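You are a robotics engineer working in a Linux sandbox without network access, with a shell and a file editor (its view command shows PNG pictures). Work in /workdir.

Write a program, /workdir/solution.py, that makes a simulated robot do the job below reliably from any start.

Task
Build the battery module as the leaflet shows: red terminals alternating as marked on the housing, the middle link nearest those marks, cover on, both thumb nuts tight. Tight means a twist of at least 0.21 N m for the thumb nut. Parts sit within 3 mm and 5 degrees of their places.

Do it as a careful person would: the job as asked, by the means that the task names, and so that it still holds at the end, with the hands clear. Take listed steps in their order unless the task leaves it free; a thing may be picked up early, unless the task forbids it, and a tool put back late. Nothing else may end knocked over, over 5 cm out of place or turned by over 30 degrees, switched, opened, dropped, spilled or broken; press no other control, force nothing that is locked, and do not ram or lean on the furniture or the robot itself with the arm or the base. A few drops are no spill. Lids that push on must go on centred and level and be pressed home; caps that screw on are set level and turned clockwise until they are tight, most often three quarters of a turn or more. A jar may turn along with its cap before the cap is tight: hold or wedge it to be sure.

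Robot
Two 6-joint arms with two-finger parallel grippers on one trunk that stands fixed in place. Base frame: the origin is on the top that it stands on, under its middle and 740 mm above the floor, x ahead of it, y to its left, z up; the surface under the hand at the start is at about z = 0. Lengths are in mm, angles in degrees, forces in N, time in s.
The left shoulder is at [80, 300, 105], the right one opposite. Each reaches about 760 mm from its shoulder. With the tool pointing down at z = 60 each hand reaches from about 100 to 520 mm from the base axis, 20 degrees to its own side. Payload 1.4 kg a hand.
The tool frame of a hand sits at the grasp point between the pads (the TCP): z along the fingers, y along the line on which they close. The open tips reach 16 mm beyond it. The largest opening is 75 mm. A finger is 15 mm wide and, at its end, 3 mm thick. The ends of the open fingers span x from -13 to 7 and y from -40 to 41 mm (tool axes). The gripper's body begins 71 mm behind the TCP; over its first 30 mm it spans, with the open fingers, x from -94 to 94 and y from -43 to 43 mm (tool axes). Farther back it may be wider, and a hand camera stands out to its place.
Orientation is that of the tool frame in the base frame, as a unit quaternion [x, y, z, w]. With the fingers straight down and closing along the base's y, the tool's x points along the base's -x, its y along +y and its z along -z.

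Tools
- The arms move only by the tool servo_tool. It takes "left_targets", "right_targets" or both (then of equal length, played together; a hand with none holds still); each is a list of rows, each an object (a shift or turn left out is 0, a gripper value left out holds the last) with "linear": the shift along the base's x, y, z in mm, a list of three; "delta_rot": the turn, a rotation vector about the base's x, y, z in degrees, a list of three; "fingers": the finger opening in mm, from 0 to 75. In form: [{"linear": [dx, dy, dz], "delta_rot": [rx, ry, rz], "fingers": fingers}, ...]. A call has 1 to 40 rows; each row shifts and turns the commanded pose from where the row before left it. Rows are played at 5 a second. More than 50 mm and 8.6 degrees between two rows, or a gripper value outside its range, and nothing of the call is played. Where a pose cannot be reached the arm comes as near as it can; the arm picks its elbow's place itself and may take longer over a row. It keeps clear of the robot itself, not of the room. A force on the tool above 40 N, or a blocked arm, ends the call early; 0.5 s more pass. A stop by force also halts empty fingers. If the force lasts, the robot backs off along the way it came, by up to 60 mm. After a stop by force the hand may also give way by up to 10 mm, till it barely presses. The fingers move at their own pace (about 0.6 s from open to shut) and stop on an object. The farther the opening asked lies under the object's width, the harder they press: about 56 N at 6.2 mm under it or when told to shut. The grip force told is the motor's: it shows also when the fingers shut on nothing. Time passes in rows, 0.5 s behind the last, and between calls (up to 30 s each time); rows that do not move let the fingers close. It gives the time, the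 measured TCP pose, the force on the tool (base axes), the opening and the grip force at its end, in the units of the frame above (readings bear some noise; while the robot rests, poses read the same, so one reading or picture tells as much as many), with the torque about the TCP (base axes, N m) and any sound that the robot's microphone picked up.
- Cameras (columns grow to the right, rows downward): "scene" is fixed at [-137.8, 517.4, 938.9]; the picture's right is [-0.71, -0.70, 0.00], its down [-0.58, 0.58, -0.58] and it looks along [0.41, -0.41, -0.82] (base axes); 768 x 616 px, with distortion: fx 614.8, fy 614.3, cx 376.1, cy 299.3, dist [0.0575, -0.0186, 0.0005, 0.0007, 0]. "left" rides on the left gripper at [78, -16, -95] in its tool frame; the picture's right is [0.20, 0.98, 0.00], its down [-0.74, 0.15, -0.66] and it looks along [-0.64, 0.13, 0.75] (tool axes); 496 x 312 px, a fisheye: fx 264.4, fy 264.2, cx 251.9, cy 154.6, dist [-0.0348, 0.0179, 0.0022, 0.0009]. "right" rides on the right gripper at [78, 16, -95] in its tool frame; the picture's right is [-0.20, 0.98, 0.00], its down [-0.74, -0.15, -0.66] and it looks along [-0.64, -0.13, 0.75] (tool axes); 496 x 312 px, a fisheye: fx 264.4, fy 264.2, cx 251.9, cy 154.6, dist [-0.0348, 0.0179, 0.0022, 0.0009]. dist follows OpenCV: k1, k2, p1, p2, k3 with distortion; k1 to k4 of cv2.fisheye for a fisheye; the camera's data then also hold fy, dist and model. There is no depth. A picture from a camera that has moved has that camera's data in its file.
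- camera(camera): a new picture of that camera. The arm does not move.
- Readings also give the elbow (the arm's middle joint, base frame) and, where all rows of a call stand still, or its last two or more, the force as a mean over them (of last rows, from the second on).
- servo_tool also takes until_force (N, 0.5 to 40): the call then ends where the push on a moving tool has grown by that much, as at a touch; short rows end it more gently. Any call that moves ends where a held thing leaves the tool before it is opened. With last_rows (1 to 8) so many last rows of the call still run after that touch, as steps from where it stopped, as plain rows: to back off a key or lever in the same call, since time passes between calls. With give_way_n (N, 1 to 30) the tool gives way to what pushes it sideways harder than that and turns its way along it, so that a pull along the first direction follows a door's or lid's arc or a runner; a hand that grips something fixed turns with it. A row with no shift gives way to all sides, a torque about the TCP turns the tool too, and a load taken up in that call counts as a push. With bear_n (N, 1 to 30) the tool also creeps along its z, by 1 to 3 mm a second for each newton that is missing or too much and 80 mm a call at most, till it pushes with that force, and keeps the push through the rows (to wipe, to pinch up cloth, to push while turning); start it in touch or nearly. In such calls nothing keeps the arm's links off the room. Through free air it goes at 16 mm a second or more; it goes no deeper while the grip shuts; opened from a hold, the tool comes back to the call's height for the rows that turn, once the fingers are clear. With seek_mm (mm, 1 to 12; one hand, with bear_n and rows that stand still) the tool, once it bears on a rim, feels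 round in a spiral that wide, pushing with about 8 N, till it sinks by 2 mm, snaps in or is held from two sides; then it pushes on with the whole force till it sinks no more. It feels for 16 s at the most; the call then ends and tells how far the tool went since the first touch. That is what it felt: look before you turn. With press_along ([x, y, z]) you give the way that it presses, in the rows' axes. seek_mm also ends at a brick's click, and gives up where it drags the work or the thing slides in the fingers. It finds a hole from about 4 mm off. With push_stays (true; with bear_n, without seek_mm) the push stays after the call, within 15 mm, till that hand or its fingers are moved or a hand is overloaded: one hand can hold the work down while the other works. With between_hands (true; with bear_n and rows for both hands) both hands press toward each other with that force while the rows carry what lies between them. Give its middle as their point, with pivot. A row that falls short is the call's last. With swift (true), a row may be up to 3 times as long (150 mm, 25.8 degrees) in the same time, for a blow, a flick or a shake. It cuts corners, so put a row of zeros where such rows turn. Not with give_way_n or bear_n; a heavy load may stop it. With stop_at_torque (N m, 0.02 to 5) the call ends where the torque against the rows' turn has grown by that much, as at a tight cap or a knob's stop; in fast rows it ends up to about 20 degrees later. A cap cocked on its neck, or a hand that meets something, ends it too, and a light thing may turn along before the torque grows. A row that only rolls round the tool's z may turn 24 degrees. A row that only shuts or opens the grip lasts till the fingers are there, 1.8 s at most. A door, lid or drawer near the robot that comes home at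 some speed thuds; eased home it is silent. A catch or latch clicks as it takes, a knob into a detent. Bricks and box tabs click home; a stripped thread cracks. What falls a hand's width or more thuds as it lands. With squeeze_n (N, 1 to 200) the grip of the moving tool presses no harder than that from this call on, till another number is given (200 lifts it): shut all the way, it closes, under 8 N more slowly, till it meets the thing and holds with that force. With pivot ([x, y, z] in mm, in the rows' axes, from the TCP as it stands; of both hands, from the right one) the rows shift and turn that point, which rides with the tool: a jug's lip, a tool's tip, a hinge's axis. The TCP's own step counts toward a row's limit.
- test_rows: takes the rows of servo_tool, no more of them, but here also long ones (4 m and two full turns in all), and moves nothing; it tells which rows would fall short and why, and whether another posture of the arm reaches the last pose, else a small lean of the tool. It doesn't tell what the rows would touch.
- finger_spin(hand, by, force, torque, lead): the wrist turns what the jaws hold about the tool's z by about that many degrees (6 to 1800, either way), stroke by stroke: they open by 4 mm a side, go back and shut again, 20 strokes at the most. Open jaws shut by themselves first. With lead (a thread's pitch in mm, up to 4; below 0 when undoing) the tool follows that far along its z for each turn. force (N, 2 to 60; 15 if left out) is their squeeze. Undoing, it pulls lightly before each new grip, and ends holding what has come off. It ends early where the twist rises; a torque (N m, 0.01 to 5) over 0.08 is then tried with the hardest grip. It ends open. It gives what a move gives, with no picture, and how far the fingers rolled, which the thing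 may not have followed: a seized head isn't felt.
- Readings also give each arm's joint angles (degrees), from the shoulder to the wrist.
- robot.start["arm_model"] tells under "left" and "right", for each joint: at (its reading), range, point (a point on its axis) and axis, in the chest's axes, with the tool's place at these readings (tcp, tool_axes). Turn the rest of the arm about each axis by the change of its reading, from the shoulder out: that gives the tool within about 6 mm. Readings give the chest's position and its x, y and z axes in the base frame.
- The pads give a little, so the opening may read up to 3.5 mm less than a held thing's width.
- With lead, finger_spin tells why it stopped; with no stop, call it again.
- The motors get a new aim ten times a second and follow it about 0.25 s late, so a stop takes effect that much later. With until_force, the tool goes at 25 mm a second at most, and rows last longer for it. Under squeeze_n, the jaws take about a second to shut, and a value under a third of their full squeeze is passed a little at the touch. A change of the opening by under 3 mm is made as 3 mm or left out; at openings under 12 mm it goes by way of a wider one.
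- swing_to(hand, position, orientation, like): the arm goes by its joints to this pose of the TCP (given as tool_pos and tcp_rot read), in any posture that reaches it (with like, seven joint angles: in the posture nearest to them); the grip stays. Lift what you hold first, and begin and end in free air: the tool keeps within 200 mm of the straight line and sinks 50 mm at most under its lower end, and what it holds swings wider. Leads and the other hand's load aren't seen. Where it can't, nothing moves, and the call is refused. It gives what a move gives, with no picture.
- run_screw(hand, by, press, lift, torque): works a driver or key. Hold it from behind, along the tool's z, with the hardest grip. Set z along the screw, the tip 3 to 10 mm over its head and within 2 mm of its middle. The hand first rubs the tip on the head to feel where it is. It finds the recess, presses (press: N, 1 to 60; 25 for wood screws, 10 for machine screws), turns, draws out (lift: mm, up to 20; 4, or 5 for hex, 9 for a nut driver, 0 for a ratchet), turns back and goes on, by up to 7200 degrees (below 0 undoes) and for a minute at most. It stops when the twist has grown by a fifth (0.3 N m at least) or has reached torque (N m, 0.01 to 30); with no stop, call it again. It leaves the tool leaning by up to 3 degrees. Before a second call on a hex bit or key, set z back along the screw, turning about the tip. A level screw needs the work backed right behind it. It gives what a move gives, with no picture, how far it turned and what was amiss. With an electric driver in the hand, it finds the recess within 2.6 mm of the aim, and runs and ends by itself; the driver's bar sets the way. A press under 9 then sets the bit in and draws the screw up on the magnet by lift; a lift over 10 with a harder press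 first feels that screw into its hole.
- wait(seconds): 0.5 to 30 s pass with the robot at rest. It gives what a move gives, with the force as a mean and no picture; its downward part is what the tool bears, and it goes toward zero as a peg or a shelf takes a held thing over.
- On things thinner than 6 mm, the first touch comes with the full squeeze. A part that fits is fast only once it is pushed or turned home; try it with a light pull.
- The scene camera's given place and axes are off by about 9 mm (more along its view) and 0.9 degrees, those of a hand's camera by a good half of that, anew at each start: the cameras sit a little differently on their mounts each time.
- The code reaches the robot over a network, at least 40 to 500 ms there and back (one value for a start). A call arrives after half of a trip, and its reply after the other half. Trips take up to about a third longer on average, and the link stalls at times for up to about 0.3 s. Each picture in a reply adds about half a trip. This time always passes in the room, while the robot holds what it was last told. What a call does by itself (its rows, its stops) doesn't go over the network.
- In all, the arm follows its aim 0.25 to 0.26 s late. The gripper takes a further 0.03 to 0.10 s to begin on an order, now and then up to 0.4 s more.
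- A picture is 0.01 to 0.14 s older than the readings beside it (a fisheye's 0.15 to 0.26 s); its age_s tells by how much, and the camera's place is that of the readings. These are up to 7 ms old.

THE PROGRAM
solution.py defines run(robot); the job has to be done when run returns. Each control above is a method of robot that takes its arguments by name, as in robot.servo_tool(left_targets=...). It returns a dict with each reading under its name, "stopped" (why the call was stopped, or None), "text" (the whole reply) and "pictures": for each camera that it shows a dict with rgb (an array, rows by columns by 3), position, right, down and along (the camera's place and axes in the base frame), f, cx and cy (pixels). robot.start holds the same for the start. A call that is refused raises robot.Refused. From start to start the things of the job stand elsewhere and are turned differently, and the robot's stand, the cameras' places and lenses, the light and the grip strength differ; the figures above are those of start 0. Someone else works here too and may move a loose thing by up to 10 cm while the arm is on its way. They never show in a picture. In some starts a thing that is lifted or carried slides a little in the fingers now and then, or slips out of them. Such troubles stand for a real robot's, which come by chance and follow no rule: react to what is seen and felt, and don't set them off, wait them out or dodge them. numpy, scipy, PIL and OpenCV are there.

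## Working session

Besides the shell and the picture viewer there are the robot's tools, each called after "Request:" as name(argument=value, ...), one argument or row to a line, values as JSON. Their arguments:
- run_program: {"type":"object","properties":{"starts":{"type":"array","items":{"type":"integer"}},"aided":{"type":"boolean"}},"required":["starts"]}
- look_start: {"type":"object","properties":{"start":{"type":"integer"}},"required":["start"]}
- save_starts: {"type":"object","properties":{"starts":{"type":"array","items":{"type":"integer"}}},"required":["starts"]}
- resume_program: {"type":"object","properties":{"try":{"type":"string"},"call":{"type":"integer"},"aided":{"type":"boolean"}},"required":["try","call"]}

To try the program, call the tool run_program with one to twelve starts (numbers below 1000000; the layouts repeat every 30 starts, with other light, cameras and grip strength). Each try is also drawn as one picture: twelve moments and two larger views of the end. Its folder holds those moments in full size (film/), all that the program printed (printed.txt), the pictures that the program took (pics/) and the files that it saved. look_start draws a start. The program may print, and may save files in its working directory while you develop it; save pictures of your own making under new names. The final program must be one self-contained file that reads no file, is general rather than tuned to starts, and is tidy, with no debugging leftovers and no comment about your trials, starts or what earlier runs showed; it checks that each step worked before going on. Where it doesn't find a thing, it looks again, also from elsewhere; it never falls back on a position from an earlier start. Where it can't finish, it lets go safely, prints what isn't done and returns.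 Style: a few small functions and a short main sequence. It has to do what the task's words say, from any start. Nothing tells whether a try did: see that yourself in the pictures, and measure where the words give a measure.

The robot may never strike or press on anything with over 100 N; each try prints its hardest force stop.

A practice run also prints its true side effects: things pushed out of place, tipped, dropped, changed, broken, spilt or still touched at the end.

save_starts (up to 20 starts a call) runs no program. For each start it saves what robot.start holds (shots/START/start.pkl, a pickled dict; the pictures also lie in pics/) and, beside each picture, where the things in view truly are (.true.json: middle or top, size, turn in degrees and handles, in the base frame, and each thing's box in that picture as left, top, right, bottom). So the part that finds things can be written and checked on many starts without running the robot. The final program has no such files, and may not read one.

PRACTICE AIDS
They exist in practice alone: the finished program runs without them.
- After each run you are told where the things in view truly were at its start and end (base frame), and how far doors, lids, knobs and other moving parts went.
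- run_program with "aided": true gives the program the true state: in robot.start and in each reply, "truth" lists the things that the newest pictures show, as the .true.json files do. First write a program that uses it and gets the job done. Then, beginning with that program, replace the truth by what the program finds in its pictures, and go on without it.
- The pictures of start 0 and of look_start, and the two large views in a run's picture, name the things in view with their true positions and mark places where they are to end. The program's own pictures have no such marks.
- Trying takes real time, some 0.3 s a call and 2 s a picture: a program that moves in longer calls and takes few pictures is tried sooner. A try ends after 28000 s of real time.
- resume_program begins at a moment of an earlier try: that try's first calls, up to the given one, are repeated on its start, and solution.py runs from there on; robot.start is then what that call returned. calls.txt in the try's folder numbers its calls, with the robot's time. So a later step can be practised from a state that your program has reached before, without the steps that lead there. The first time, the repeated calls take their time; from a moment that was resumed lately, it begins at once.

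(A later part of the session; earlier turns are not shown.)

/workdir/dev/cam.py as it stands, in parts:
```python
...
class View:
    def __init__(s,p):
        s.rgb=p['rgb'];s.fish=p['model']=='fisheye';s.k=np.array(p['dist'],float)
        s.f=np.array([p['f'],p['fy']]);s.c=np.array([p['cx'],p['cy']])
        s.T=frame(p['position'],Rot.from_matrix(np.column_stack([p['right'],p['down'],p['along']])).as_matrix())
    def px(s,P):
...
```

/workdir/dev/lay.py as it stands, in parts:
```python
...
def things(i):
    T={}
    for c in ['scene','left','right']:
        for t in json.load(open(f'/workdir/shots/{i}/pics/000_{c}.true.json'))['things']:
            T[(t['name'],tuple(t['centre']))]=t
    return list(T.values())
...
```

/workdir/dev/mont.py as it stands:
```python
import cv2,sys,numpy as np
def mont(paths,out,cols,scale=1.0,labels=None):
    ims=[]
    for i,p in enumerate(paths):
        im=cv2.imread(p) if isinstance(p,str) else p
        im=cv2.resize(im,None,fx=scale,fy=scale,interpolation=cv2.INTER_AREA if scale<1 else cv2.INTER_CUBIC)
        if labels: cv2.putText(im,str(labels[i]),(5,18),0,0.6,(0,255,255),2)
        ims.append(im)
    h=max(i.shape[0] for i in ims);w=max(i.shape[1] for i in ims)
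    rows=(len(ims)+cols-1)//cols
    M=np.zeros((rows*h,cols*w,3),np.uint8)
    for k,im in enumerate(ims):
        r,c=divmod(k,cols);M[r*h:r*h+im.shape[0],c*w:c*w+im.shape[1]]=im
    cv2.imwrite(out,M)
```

View /workdir/dev/b.png

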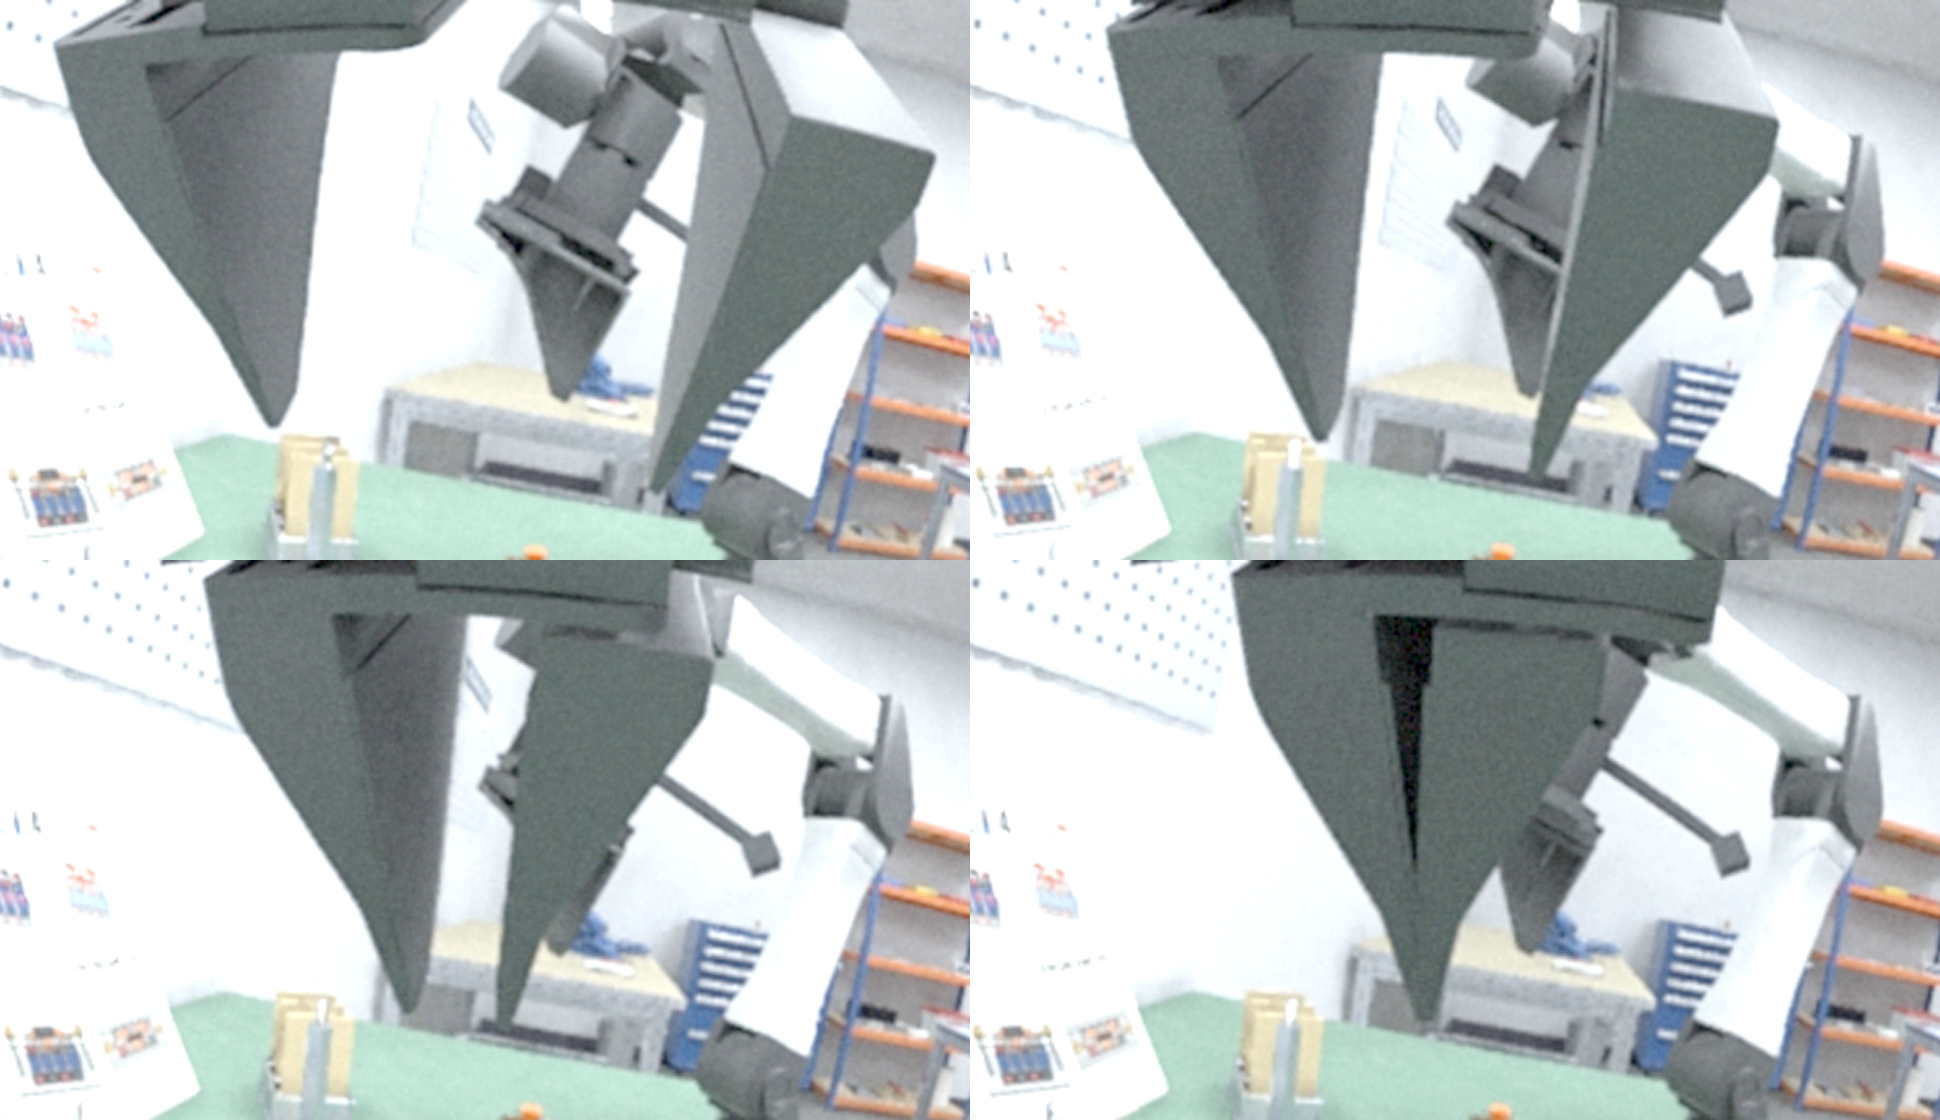

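```bash
mkdir -p /workdir/src; cd /workdir/src; cat > a_frames.py <<'E'
"""Builds the battery module: separators, cells, links, cover, thumb nuts.

Every part has a solid model whose outline is fitted to the edges in the pictures. The housing
is the landmark that calibrates the arms. Lengths are in mm and angles in degrees.
"""
import itertools

import cv2
import numpy as np
from numpy.linalg import inv, norm
from scipy.optimize import least_squares
from scipy.spatial.transform import Rotation


class Trouble(Exception):
    """A step did not work."""


# ---------------------------------------------------------------- frames

def shift(x=0.0, y=0.0, z=0.0):
    pose = np.eye(4)
    pose[:3, 3] = x, y, z
    return pose


def turn(axis, degrees):
    """The turn about axis 0, 1 or 2; an array of angles gives an array of turns."""
    angle = np.radians(degrees)
    i, j = (axis + 1) % 3, (axis + 2) % 3
    pose = np.tile(np.eye(4), np.shape(angle) + (1, 1))
    pose[..., i, i] = pose[..., j, j] = np.cos(angle)
    pose[..., j, i] = np.sin(angle)
    pose[..., i, j] = -np.sin(angle)
    return pose


def frame(position, axes):
    pose = shift(*position)
    pose[:3, :3] = axes
    return pose


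def to_pose(step):
    """The pose for a step of six numbers: a shift and a rotation vector."""
    return frame(step[:3], Rotation.from_rotvec(step[3:], degrees=True).as_matrix())


def to_step(pose):
    spin = Rotation.from_matrix(pose[..., :3, :3]).as_rotvec(degrees=True)
    return np.concatenate([pose[..., :3, 3], spin], -1)


def carry(pose, points):
    """Points of a frame, seen from outside it; the pose may be an array of poses."""
    return np.asarray(points, float) @ pose[..., :3, :3].swapaxes(-1, -2) + pose[..., None, :3, 3]


def blend(first, second, share):
    """The pose that share of the way from the first to the second."""
    return first @ to_pose(share * to_step(inv(first) @ second))


def yaw(pose):
    return np.degrees(np.arctan2(pose[1, 0], pose[0, 0]))


def unit(vectors):
    return vectors / (norm(vectors, axis=-1, keepdims=True) + 1e-12)


E
cat > b_shapes.py <<'E'
# ---------------------------------------------------------------- shapes

TABLE, STEEL, BLACK, AMBER, RED, BLUE, TAN, ORANGE, COPPER, BRASS, YELLOW, OTHER = range(12)


def prism(corners, bottom, top, colour):
    return [(x, y, bottom) for x, y in corners], [(x, y, top) for x, y in corners], colour


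def box(x, y, length, width, bottom, top, colour):
    signs = (-1, -1), (1, -1), (1, 1), (-1, 1)
    return prism([(x + i * length / 2, y + j * width / 2) for i, j in signs], bottom, top, colour)


def rod(x, y, radius, bottom, top, colour, sides=12):
    angles = np.arange(sides) * 2 * np.pi / sides
    return prism(np.c_[x + radius * np.cos(angles), y + radius * np.sin(angles)], bottom, top, colour)


class Model:
    """A union of convex solids, each given by its bottom ring, its top ring and its colour."""

    def __init__(self, solids):
        self.solids = [(np.array(low, float), np.array(high, float), colour) for low, high, colour in solids]
        normals, offsets, edges = [], [], []
        for low, high, _ in self.solids:
            low2, high2 = np.roll(low, -1, 0), np.roll(high, -1, 0)
            faces = np.vstack([np.cross(high2 - low, high - low2),
                               np.cross(low, low2).sum(0), np.cross(high, high2).sum(0)])
            middles = np.vstack([(low + low2 + high + high2) / 4, low.mean(0), high.mean(0)])
            faces = unit(faces * ((middles - middles[-2:].mean(0)) * faces).sum(1, keepdims=True))
            normals.append(faces)
            offsets.append((faces * middles).sum(1))
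            sides = faces[:-2]
            for edge in ((low, low2, sides, faces[-2]), (high, high2, sides, faces[-1]),
                         (low, high, sides, np.roll(sides, 1, 0))):
                edges.append(np.stack(np.broadcast_arrays(*edge), 1))
        self.first_face = np.cumsum([0] + [len(faces) for faces in normals[:-1]])
        self.normals, self.offsets, self.edges = np.vstack(normals), np.concatenate(offsets), np.vstack(edges)
        self.colours = np.array([colour for _, _, colour in solids])
        self.edge_colours = np.repeat(self.colours, [3 * len(low) for low, _, _ in solids])
        self.low, self.high = self.edges[:, 0].min(0), self.edges[:, 0].max(0)
        self.middle, self.radius = (self.low + self.high) / 2, norm(self.high - self.low) / 2

    def distance(self, points):
        """How far the points lie outside (negative: inside); near corners it errs on the low side."""
        return np.maximum.reduceat(points @ self.normals.T - self.offsets, self.first_face, 1).min(1)

    def cast(self, pose, rays):
        """Depth and colour where rays from the origin first meet the model at this pose."""
        slopes = (rays @ pose[:3, :3] @ self.normals.T).astype(np.float32)
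        slopes[slopes == 0] = 1e-9
        depths = (self.offsets - self.normals @ inv(pose)[:3, 3]).astype(np.float32) / slopes
        enter = np.maximum.reduceat(np.where(slopes < 0, depths, 0), self.first_face, 1)
        leave = np.minimum.reduceat(np.where(slopes > 0, depths, 1e5), self.first_face, 1)
        enter[enter >= leave] = np.inf
        return enter.min(1), self.colours[enter.argmin(1)]

    def skin(self, spacing):
        """Points all over the surface, about that far apart."""
        points = []
        for low, high, _ in self.solids:
            quads = [(low[k - 1], low[k], high[k - 1], high[k]) for k in range(len(low))]
            quads += [ring[np.array([0, 1, 3, 2]) * len(ring) // 4] for ring in (low, high)]
            for a, b, c, d in quads:
                for t in np.linspace(0, 1, int(max(norm(c - a), norm(d - b)) / spacing) + 2):
                    start, end = a + t * (c - a), b + t * (d - b)
                    points.append(np.linspace(start, end, int(norm(end - start) / spacing) + 2))
        points = np.vstack(points)
        return points[np.unique(np.round(points / (0.6 * spacing)), axis=0, return_index=True)[1]]


E
cat > d_view.py <<'E'
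# ---------------------------------------------------------------- pictures

# Middle and half width of the hue, then the ranges of saturation and of value.
COLOURS = {
    TABLE: (145, 35, .15, .6, .15, 2), STEEL: (0, 999, -1, .2, .25, 2), BLACK: (0, 999, -1, 2, -1, .27),
    AMBER: (38, 10, .62, 2, .35, 2), RED: (0, 13, .5, 2, .2, 2), BLUE: (215, 22, .5, 2, .12, 2),
    TAN: (43, 14, .25, .6, .3, 2), ORANGE: (20, 11, .62, 2, .3, 2), COPPER: (22, 16, .4, 2, .15, 2),
    BRASS: (48, 22, .42, 2, .12, 2), YELLOW: (52, 10, .55, 2, .35, 2)}
TABLE_GREEN = np.array([.34, .49, .39])


def colour_maps(rgb):
    """The picture balanced on the green mat, and for each colour how well each pixel has it."""
    def ramp(x):
        return np.clip(x + .5, 0, 1)

    image = rgb.astype(np.float32) / 255
    smooth = cv2.GaussianBlur(image, (0, 0), .8)
    pixels = smooth[::4, ::4].reshape(-1, 3)
    red, green, blue = pixels.T
    mat = pixels[(green > 1.18 * red) & (green > 1.02 * blue) & (green > .12)]
    gain = (TABLE_GREEN / np.median(mat, 0) if len(mat) > 100 else np.ones(3)).astype(np.float32)
    hue, sat, val = cv2.split(cv2.cvtColor(smooth * gain, cv2.COLOR_RGB2HSV))
    maps = np.full((OTHER + 1,) + hue.shape, .5, np.float32)
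    for colour, (middle, spread, sat_low, sat_high, val_low, val_high) in COLOURS.items():
        maps[colour] = (ramp((spread - abs((hue - middle + 180) % 360 - 180)) / 8)
                        * ramp((sat - sat_low) / .12) * ramp((sat_high - sat) / .12)
                        * ramp((val - val_low) / .1) * ramp((val_high - val) / .1))
    return image * gain, maps


def sample(image, pixels):
    pixels = pixels.astype(np.float32)
    return cv2.remap(image, pixels[..., 0], pixels[..., 1], cv2.INTER_LINEAR, borderMode=cv2.BORDER_REPLICATE)


class View:
    """A picture with its lens, the camera's pose and what of the robot stood in front of it."""

    def __init__(self, picture):
        self.image, self.maps = colour_maps(picture['rgb'])
        self.size = np.array(self.image.shape[1::-1])
        self.fisheye = picture['model'] == 'fisheye'
        self.dist = np.array(picture['dist'], float)
        self.focal = np.array([picture['f'], picture['fy']])
        self.centre = np.array([picture['cx'], picture['cy']])
        axes = np.column_stack([picture['right'], picture['down'], picture['along']])
        self.pose = frame(picture['position'], Rotation.from_matrix(axes).as_matrix())
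        self.blockers = []

    def project(self, points):
        """The pixels of points in the camera's frame."""
        x, y, z = np.moveaxis(points, -1, 0)
        k = self.dist
        if self.fisheye:
            radius = np.hypot(x, y) + 1e-9
            angle = np.arctan2(radius, z)
            scale = angle * np.polyval([*k[3::-1], 1], angle ** 2) / radius
            return np.stack([x * scale, y * scale], -1) * self.focal + self.centre
        x, y = x / np.maximum(z, 1e-3), y / np.maximum(z, 1e-3)
        square = np.minimum(x * x + y * y, 3)
        scale = np.polyval([k[4], k[1], k[0], 1], square) + 2 * k[2] * y + 2 * k[3] * x
        return np.stack([x * scale + k[3] * square, y * scale + k[2] * square], -1) * self.focal + self.centre

    def rays(self, pixels):
        """Unit rays through the pixels, in the camera's frame."""
        flat = (np.reshape(pixels, (-1, 1, 2)) - self.centre) / self.focal
        undistort = cv2.fisheye.undistortPoints if self.fisheye else cv2.undistortPoints
        flat = undistort(flat, np.eye(3), self.dist)[:, 0]
        return unit(np.c_[flat, np.ones(len(flat))])

    def covers(self, points):
        pixels = self.project(points)
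        return ((pixels > 3) & (pixels < self.size - 4)).all(-1) & (points[..., 2] > 15)

    def cast(self, rays, things):
        """Depth and colour of what the rays meet first among the things and the robot."""
        depths, colours = np.full(len(rays), np.inf), np.full(len(rays), OTHER)
        for model, pose in self.blockers + [(thing.model, inv(self.pose) @ thing.pose) for thing in things]:
            near = np.flatnonzero(norm(np.cross(rays, carry(pose, model.middle)), axis=1) < model.radius)
            if len(near):
                depth, colour = model.cast(pose, rays[near])
                colours[near] = np.where(depth < depths[near], colour, colours[near])
                depths[near] = np.minimum(depth, depths[near])
        return depths, colours


class Outline:
    """Points along the visible colour borders of a thing, with their pixels and outward normals."""

    def __init__(self, view, thing, scene, spacing=4):
        self.view, pose = view, inv(view.pose) @ thing.pose
        starts, ends, left, right = thing.model.edges.transpose(1, 0, 2)
        sight = starts - inv(pose)[:3, 3]
        rims = np.flatnonzero(((left * sight).sum(1) < 0) != ((right * sight).sum(1) < 0))
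        lengths = norm(view.project(carry(pose, starts[rims])) - view.project(carry(pose, ends[rims])), axis=1)
        counts = np.clip(np.round(lengths / spacing), lengths > 1.2, 60).astype(int)
        edge = np.repeat(rims, counts)
        share = np.concatenate([(np.arange(count) + .5) / count for count in counts] + [[]])
        local = starts[edge] + (ends - starts)[edge] * share[:, None]
        points, colours = carry(pose, local), thing.model.edge_colours[edge]
        along = unit((ends - starts)[edge]) @ pose[:3, :3].T
        outward = np.cross(points, along)
        outward = unit(outward * (outward * ((left + right)[edge] @ pose[:3, :3].T)).sum(1, keepdims=True))
        rays = unit(unit(points) + np.multiply.outer([0, 1.6, -1.6], outward) / view.focal[0])
        depths, met = (found.reshape(3, -1) for found in view.cast(rays.reshape(-1, 3), scene))
        depths = depths - norm(points, axis=1)
        keep = view.covers(points) & (depths[0] > -.7) & (depths[1] > -12) & (met[1] != colours) & (met[2] == colours)
        self.edge, self.share = edge[keep], share[keep]
        self.local, self.points, self.colours = local[keep], points[keep], colours[keep]
        self.pixels = view.project(self.points)
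        self.tangents = unit(view.project(self.points + .05 * along[keep]) - self.pixels)
        normals = self.tangents[:, ::-1] * (-1, 1)
        away = view.project(self.points + .05 * outward[keep]) - self.pixels
        self.normals = normals * np.sign((normals * away).sum(1, keepdims=True))

    def gaps(self, reach):
        """How far outward the picture's edge lies from each point (pixels), and how sure that is."""
        steps = np.arange(-reach - 3, reach + 3.1, .5)
        lines = self.pixels[:, None] + steps[:, None] * self.normals[:, None]
        profile = sum(sample(self.view.image, lines + k * self.tangents[:, None]) for k in (-1, 0, 1)) / 3
        slope = norm(profile[:, 2:] - profile[:, :-2], axis=2)
        before, here, after = slope[:, 4:-6], slope[:, 5:-5], slope[:, 6:-4]
        own = np.zeros(lines.shape[:2])
        for colour in set(self.colours):
            own[self.colours == colour] = sample(self.view.maps[colour], lines[self.colours == colour])
        match, steps = own[:, 2:-10] * (1 - own[:, 10:-2]), steps[6:-6]
        score = ((here >= before) & (here >= after)) * np.minimum(here / .05, 1) ** 2 * here ** .5
        score *= (match + .03) * np.exp(-.5 * (steps / reach) ** 2)
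        best = np.arange(len(score)), score.argmax(1)
        gaps = steps[best[1]] + .25 * (before - after)[best] / np.minimum((before + after - 2 * here)[best], -1e-6)
        weights = np.minimum(here[best] / .06, 1) * np.minimum(2 * match[best] + .1, 1) * (score[best] > 0)
        return gaps * (weights > 0), weights

    def slopes(self, thing):
        """How far the points move outward (pixels) for small steps of the camera and of the thing."""
        moved = self.view.project(self.points + .01 * np.eye(3)[:, None]) - self.pixels
        push = (moved * self.normals).sum(2).T / .01
        own = push @ (inv(self.view.pose) @ thing.pose)[:3, :3]
        return (-np.c_[push, np.radians(np.cross(self.points, push))],
                np.c_[own, np.radians(np.cross(self.local, own))])


def fit(views, things, scene, doubts, reaches=(8, 6, 4, 3, 2)):
    """Moves cameras and things, as far as their doubts allow, till outlines and edges agree.

    Returns for each pair of view and thing how many outline points agree and how many there are.
    """
    items = list(views) + list(things)
    starts = [item.pose for item in items]
    stiffness = np.concatenate([np.maximum(doubts.get(item, np.zeros(6)), 1e-3) ** -2. for item in items])
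    for reach in reaches:
        rows, spans = [np.zeros((0, 6 * len(items) + 2))], {}
        for view, thing in itertools.product(views, things):
            outline = Outline(view, thing, scene)
            first = sum(map(len, rows))
            spans[view, thing] = slice(first, first + len(outline.points))
            if len(outline.points):
                slopes = np.zeros((len(outline.points), len(items), 6))
                slopes[:, items.index(view)], slopes[:, items.index(thing)] = outline.slopes(thing)
                rows.append(np.column_stack([slopes.reshape(len(slopes), -1), *outline.gaps(reach)]))
        rows = np.vstack(rows)
        slopes, gaps, weights = rows[:, :-2], rows[:, -2], rows[:, -1]
        moved = np.concatenate([to_step(inv(start) @ item.pose) for start, item in zip(starts, items)])
        misses = gaps
        for scale in reach / np.array([1.5, 2.5, 3.5, 4, 4]):
            pull = slopes.T * (.5 * weights / (1 + (misses / scale) ** 2) ** 2)
            steps = np.linalg.solve(pull @ slopes + np.diag(stiffness), pull @ gaps - stiffness * moved)
            misses = gaps - slopes @ steps
        for item, step in zip(items, steps.reshape(-1, 6)):
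            item.pose = item.pose @ to_pose(step)
    good = weights * (abs(misses) < 1)
    return {pair: (good[span].sum(), len(good[span])) for pair, span in spans.items()}


E
cd ../dev; cat > fing.py <<'E'
import pickle,json
for f in ('a_frames','b_shapes','d_view'): exec(open(f'../src/{f}.py').read())
from mont import mont
np.set_printoptions(precision=2,suppress=True,linewidth=200)
class Thing:
    def __init__(s,m,p): s.model,s.pose=m,p
# z, front, back, inner, outer
S0=np.array([[16,6,-6,0,3],[-6,6,-24,.5,8],[-47,6,-65,3,31],[-57,6,-80,4,33]],float)
def fingers(S,w):
    out=[]
    for s in(-1,1):
        R=[[(f,s*(w/2+i),z),(f,s*(w/2+o),z),(b,s*(w/2+o),z),(b,s*(w/2+i),z)] for z,f,b,i,o in S]
        out+=[(a,b,BLACK) for a,b in zip(R,R[1:])]
    return Model(out)
def rp(r,h): return frame(r[h+'_tool_pos'],Rotation.from_quat(r[h+'_tcp_rot']).as_matrix())
def draw(view,os,k=2,gamma=.6):
    im=cv2.resize((np.clip(view.image[...,::-1],0,1)**gamma*255).astype(np.uint8),None,fx=k,fy=k,interpolation=cv2.INTER_CUBIC)
    for o in os:
        for u,t in zip(o.pixels,o.tangents):
            p=(u+.5)*k-.5
            cv2.line(im,tuple(((p-t*k*.8)*16).astype(int)),tuple(((p+t*k*.8)*16).astype(int)),(255,0,255),1,cv2.LINE_AA,4)
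    return im[::-1,::-1].copy() if view.fisheye else im
def mk(p,r,h):
    v=View(p);v.maps=v.maps[:BLACK+1].copy();v.pose=inv(rp(r,h))@v.pose;v.p0=v.pose;v.w=r[h+'_grip_width'];v.h=h;return v
if __name__=='__main__':
  G=[]
  for i in range(40):
    s=pickle.load(open(f'../shots/{i}/start.pkl','rb'))
    for h in('left','right'): G.append([mk(s['pictures'][h],s,h)])
  L=pickle.load(open('../runs/006_start3/log.pkl','rb'))
  for hh in('left','right'): G.append([mk(r['pictures'][h],c,h) for tag,h,c,r in L if tag=='fing' and h==hh])
  S=S0.copy();SIG=np.array([3,3,3,.4,.4,.4]);PS=np.tile([3,3,5,2,3.],4);PS[3]=.3
  for R in (24,24,16,16,12,12,8,8,6,6,4,4,3,3,2,2):
    Hs=np.diag(PS**-2.);gs=PS**-2.*(S-S0).ravel();back=[];cache={};Q=[]
    for g in G:
        Jc=[];Jp=[];r=[];ww=[]
        for v in g:
            w=round(v.w,1)
            if w not in cache: cache[w]=fingers(S,w),[fingers(S+.01*e.reshape(S.shape),w) for e in np.eye(S.size)]
            m,md=cache[w];t=Thing(m,np.eye(4));o=Outline(v,t,[t]);d,wt=o.gaps(R);v.o=o
            wt=wt*(o.local[:,2]>-56)
            pt=lambda m:m.edges[o.edge,0]*(1-o.share[:,None])+m.edges[o.edge,1]*o.share[:,None]
            Jc.append(o.slopes(t)[0]);Jp.append(np.stack([((v.project(carry(inv(v.pose),pt(x)))-o.pixels)*o.normals).sum(1)/.01 for x in md],1));r.append(-d);ww.append(.3*wt/(1+(d/(R/2))**2)**2)
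        Jp,Jc,r,ww=map(np.concatenate,(Jp,Jc,r,ww));Q.append(np.mean(abs(r)<.6))
        A=Jc.T@(Jc*ww[:,None])+np.diag(SIG**-2.);B=Jc.T@(Jp*ww[:,None]);a=Jc.T@(ww*r)+SIG**-2.*to_step(inv(v.p0)@v.pose)
        Hs+=Jp.T@(Jp*ww[:,None])-B.T@np.linalg.solve(A,B);gs+=Jp.T@(ww*r)-B.T@np.linalg.solve(A,a);back.append((A,B,a))
    dp=-np.linalg.solve(Hs,gs);S+=dp.reshape(S.shape)
    for g,(A,B,a) in zip(G,back):
        T=g[0].pose@to_pose(-np.linalg.solve(A,a+B@dp))
        for v in g: v.pose=T
    print(R,np.mean(Q),min(Q))
  print(S);print(np.sqrt(np.diag(inv(Hs))).reshape(S.shape))
  for h in('left','right'):
    E=np.array([to_step(inv(g[0].p0)@g[0].pose) for g in G if g[0].h==h]);print(h,E.mean(0),E.std(0),E[3],E[-1])
    E=np.array([to_step(g[0].pose) for g in G if g[0].h==h]);print(E.mean(0),E.std(0))
    E=np.array([to_step(g[0].p0) for g in G if g[0].h==h]);print(E.mean(0),E.std(0))
  mont([draw(v,[v.o],2.5)[:520,130:1080] for v in (G[0][0],G[11][0],G[-2][3],G[-1][6])],'a.png',2)
E
time python3 fing.py
```

```text
24 0.050978848937563215 0.0041841004184100415
24 0.2917875222920449 0.01606425702811245
16 0.5056244763523008 0.05172413793103448
16 0.5305696224191859 0.12129202373104812
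12 0.507907483793771 0.08974358974358974
12 0.5834420178025841 0.1716678297278437
8 0.5895921171637871 0.20326936744847193
8 0.6021161502961186 0.23857868020304568
6 0.6122375707597842 0.2895894428152493
6 0.6323654394885383 0.34658664666166544
4 0.6543706827652371 0.40737893927747887
4 0.6592606377804366 0.4309133489461358
3 0.6777708721327556 0.504746835443038
3 0.684150532039902 0.5394422310756972
2 0.7187130137282809 0.6
2 0.7204227550311134 0.6079295154185022
[[ 13.92   6.08  -5.76  -0.04   2.84]
 [ -7.79   4.97 -24.32   0.28   6.83]
 [-31.75   6.26 -47.14   2.21  14.93]
 [-60.8    4.92 -75.47   3.83  28.33]]
[[0.43 0.38 0.44 0.09 0.12]
 [0.42 0.37 0.44 0.08 0.14]
 [0.42 0.38 0.49 0.09 0.2 ]
 [2.4  0.47 2.59 0.23 1.17]]
left [-0.13  0.76 -0.31 -0.09  0.09  0.06] [3.87 3.12 5.98 0.13 0.18 0.25] [-5.29 -6.62 -2.67 -0.07  0.    0.01] [-6.11 -5.78 -0.29 -0.15  0.26  0.04]
[ 77.14 -16.25 -95.5  -34.46 -27.94  74.73] [4.28 3.7  4.89 0.24 0.17 0.21]
[ 77.53 -16.2  -94.76 -34.31 -27.98  74.72] [1.23 1.24 0.22 0.07 0.07 0.08]
right [-0.27 -0.49  0.31  0.02  0.03 -0.04] [2.95 3.16 5.35 0.14 0.13 0.2 ] [ 2.09  0.86 -1.65 -0.18 -0.15 -0.39] [ 1.86  0.05 -1.52 -0.15 -0.06 -0.38]
[ 78.09  16.1  -95.21 -29.49 -36.18  96.79] [4.01 2.9  4.44 0.18 0.19 0.2 ]
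[ 77.87  16.33 -95.77 -29.5  -36.21  96.83] [0.91 0.93 0.22 0.08 0.08 0.08]
real	0m10.905s
user	0m10.478s
sys	0m0.503s
```

View /workdir/dev/a.png

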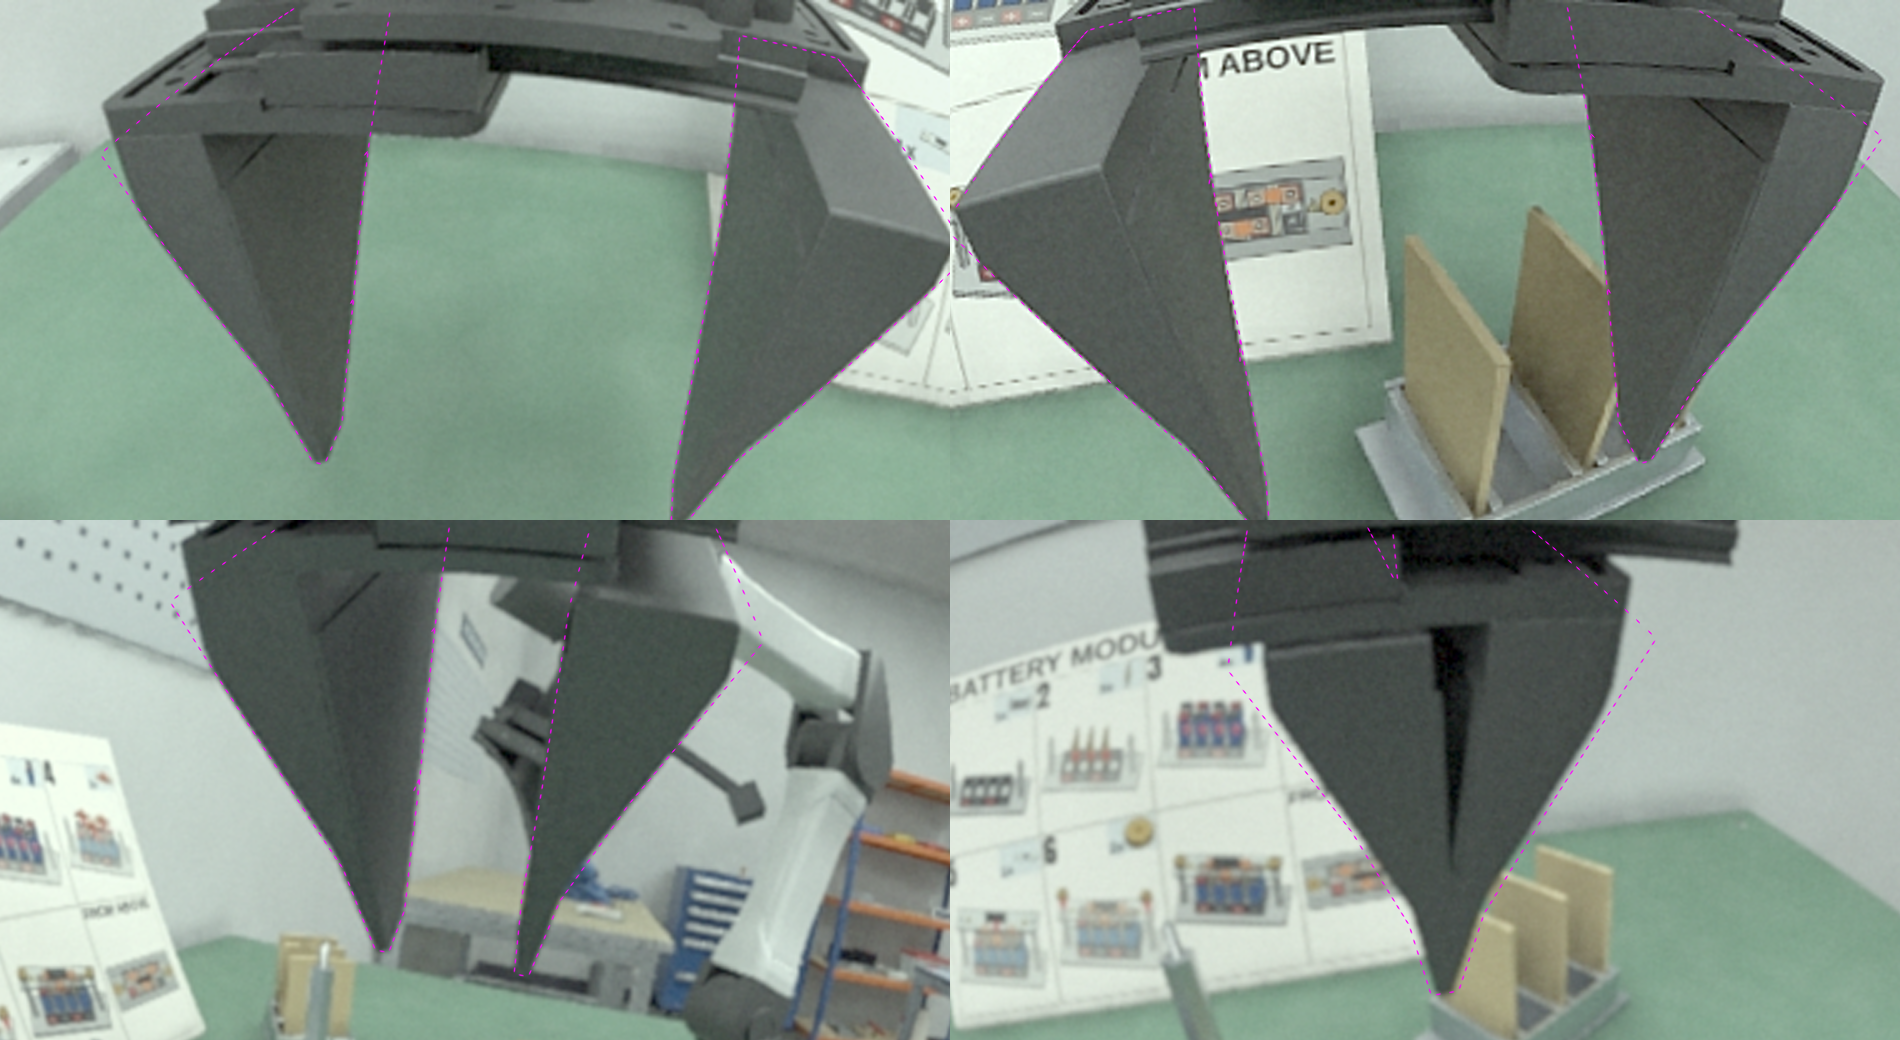

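```bash
cd /workdir/dev; sed -i 's/S0=np.array(.*/S0=np.array([[14,6,-6,0,3],[-8,5,-24,.3,7],[-32,6,-47,2.2,15],[-51,5,-66,3.3,24]],float)/; s/o.local\[:,2\]>-56/o.local[:,2]>-49/; s/if tag==.fing. and h==hh\]/if tag=="fing" and h==hh and c[h+"_grip_width"]>1]/; s/G\[-1\]\[6\]/G[-1][5]/; s/PS\[3\]=.3/PS[3]=.3;PS[15]=.01/' fing.py; python3 fing.py | tail -16
cat > t8.py <<'E'
from fing import *
from lay import things
ims=[]
for i in range(30):
    t=[t for t in things(i) if t['name']=='leaflet'];h=[t for t in things(i) if 'housing' in t['name']][0]
    if not t: continue
    t=t[0];H=shift(*h['centre'][:2])@turn(2,h['yaw']);T=shift(*t['centre'][:2])@turn(2,t['yaw'])
    s=pickle.load(open(f'../shots/{i}/start.pkl','rb'));v=View(s['pictures']['scene'])
    print(i,to_step(inv(H)@T)[[0,1,5]],t['size'],t['tilt'],t['foot_top_z'],(inv(T)@v.pose)[:3,3].round())
E
python3 t8.py
```

```text
2 0.7552289384431858 0.6666666666666666
2 0.7617077736941895 0.6587677725118484
[[ 14.24   5.72  -5.51   0.09   2.87]
 [ -1.59   5.74 -19.58   0.18   5.46]
 [-15.13   6.14 -32.05   1.13   8.07]
 [-51.     6.07 -64.3    3.23  23.11]]
[[0.44 0.38 0.46 0.1  0.13]
 [0.46 0.38 0.46 0.08 0.16]
 [0.42 0.37 0.46 0.08 0.16]
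 [0.01 0.4  0.79 0.14 0.29]]
left [-0.12  0.92 -0.42 -0.06  0.07  0.02] [3.85 3.08 6.01 0.13 0.19 0.25] [-5.22 -6.36 -2.82 -0.01 -0.05 -0.07] [-5.98 -5.38 -0.63 -0.07  0.18 -0.  ]
[ 77.09 -16.23 -95.68 -34.41 -27.95  74.7 ] [4.27 3.68 4.93 0.24 0.18 0.21]
[ 77.53 -16.2  -94.76 -34.31 -27.98  74.72] [1.23 1.24 0.22 0.07 0.07 0.08]
right [-0.29 -0.36  0.21  0.04  0.06 -0.01] [2.94 3.14 5.39 0.15 0.13 0.2 ] [ 2.06  1.03 -1.72 -0.15 -0.12 -0.35] [ 1.59  0.46 -1.88 -0.06  0.06 -0.37]
[ 78.05  16.07 -95.38 -29.52 -36.14  96.82] [4.02 2.88 4.47 0.2  0.18 0.19]
[ 77.87  16.33 -95.77 -29.5  -36.21  96.83] [0.91 0.93 0.22 0.08 0.08 0.08]
0 [ 89. 267.   0.] [420.0, 193.0, 265.0] 0 [0.0, 265.0] [-506. -778.  939.]
1 [ -9. 259.  -1.] [420.0, 193.0, 265.0] 0 [0.0, 265.0] [  94. -711. 1426.]
2 [-27. 265.   0.] [420.0, 193.0, 265.0] 0 [0.0, 265.0] [-576. -532.  784.]
3 [ 40. 264.   1.] [420.0, 193.0, 265.0] 0 [0.0, 265.0] [-288. -698. 1379.]
4 [  6. 273.   2.] [420.0, 193.0, 265.0] 0 [0.0, 265.0] [-628. -721.  824.]
5 [ -8. 258.   0.] [420.0, 193.0, 265.0] 0 [0.0, 265.0] [1007. -716.  901.]
6 [ -7.78 252.44   0.  ] [420.0, 193.0, 265.0] 0 [0.0, 265.0] [-791. -621.  745.]
7 [-56. 257.  -6.] [420.0, 193.0, 265.0] 0 [0.0, 265.0] [ 752. -760.  779.]
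8 [ 28. 261.   1.] [420.0, 193.0, 265.0] 0 [0.0, 265.0] [ 564. -845.  880.]
9 [-15. 264.   0.] [420.0, 193.0, 265.0] 0 [0.0, 265.0] [  50. -555. 1161.]
10 [ 17. 266.  -2.] [420.0, 193.0, 265.0] 0 [0.0, 265.0] [ 863. -939. 1511.]
11 [ 78. 273.   1.] [420.0, 193.0, 265.0] 0 [0.0, 265.0] [-664. -792.  797.]
12 [  0. 270.  -3.] [420.0, 193.0, 265.0] 0 [0.0, 265.0] [ 299. -624.  964.]
13 [-41. 274.   1.] [420.0, 193.0, 265.0] 0 [0.0, 265.0] [ 217. -705. 1411.]
14 [ 23. 265.   1.] [420.0, 193.0, 265.0] 0 [0.0, 265.0] [-732. -658. 1124.]
15 [ -2. 273.   0.] [420.0, 193.0, 265.0] 0 [0.0, 265.0] [  -3. -561. 1091.]
16 [  0. 269.   0.] [420.0, 193.0, 265.0] 0 [0.0, 265.0] [ 464. -675.  897.]
17 [-29. 250.   1.] [420.0, 193.0, 265.0] 0 [0.0, 265.0] [ 128. -579. 1054.]
18 [-12. 267.  -2.] [420.0, 193.0, 265.0] 0 [0.0, 265.0] [-596. -991. 1142.]
19 [-85. 263.   4.] [420.0, 193.0, 265.0] 0 [0.0, 265.0] [ 119. -570. 1110.]
20 [ 45.96 267.99   1.  ] [420.0, 193.0, 265.0] 0 [0.0, 265.0] [-1086.  -926.   882.]
21 [  7. 262.   1.] [420.0, 193.0, 265.0] 0 [0.0, 265.0] [ 554. -932.  750.]
22 [-45. 204.   4.] [420.0, 193.0, 265.0] 0 [0.0, 265.0] [ 763. -769. 1192.]
23 [ 30. 253.  -7.] [420.0, 193.0, 265.0] 0 [0.0, 265.0] [ 636. -836.  784.]
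25 [-82. 229.   8.] [420.0, 193.0, 265.0] 0 [0.0, 265.0] [-771. -944. 1457.]
26 [  7. 258.  -1.] [420.0, 193.0, 265.0] 0 [0.0, 265.0] [-723. -938. 1468.]
27 [ 65. 266.   0.] [420.0, 193.0, 265.0] 0 [0.0, 265.0] [-615. -666.  918.]
28 [ 33. 246.  -1.] [420.0, 193.0, 265.0] 0 [0.0, 265.0] [1137. -833. 1232.]
29 [-55.86 190.21   1.  ] [420.0, 193.0, 265.0] 0 [0.0, 265.0] [ 906. -728.  321.]
```

```bash
cd /workdir/dev; cat > t8.py <<'E'
from fing import *
from lay import things
ims=[]
for i in (5,28,29,6):
    t=[t for t in things(i) if t['name']=='leaflet'][0];T=shift(*t['centre'][:2])@turn(2,t['yaw'])
    s=pickle.load(open(f'../shots/{i}/start.pkl','rb'));v=View(s['pictures']['scene'])
    im=cv2.resize((np.clip(v.image[...,::-1],0,1)**.9*200).astype(np.uint8),None,fx=2.5,fy=2.5,interpolation=cv2.INTER_CUBIC)
    P=np.array([(-210,-96.5,0),(210,-96.5,0),(210,96.5,265),(-210,96.5,265),(210,96.5,0),(-210,96.5,0)])
    u=(v.project(carry(inv(v.pose)@T,P))*2.5).astype(int)
    for p in u: cv2.circle(im,tuple(p),5,(255,0,255),-1)
    c=u.mean(0).astype(int);x0=np.clip(c[0]-470,0,1920-940);y0=np.clip(c[1]-350,0,1540-700)
    ims.append(im[y0:y0+700,x0:x0+940])
mont(ims,'a.png',2)
E
python3 t8.py
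```

```text
(no output)
```

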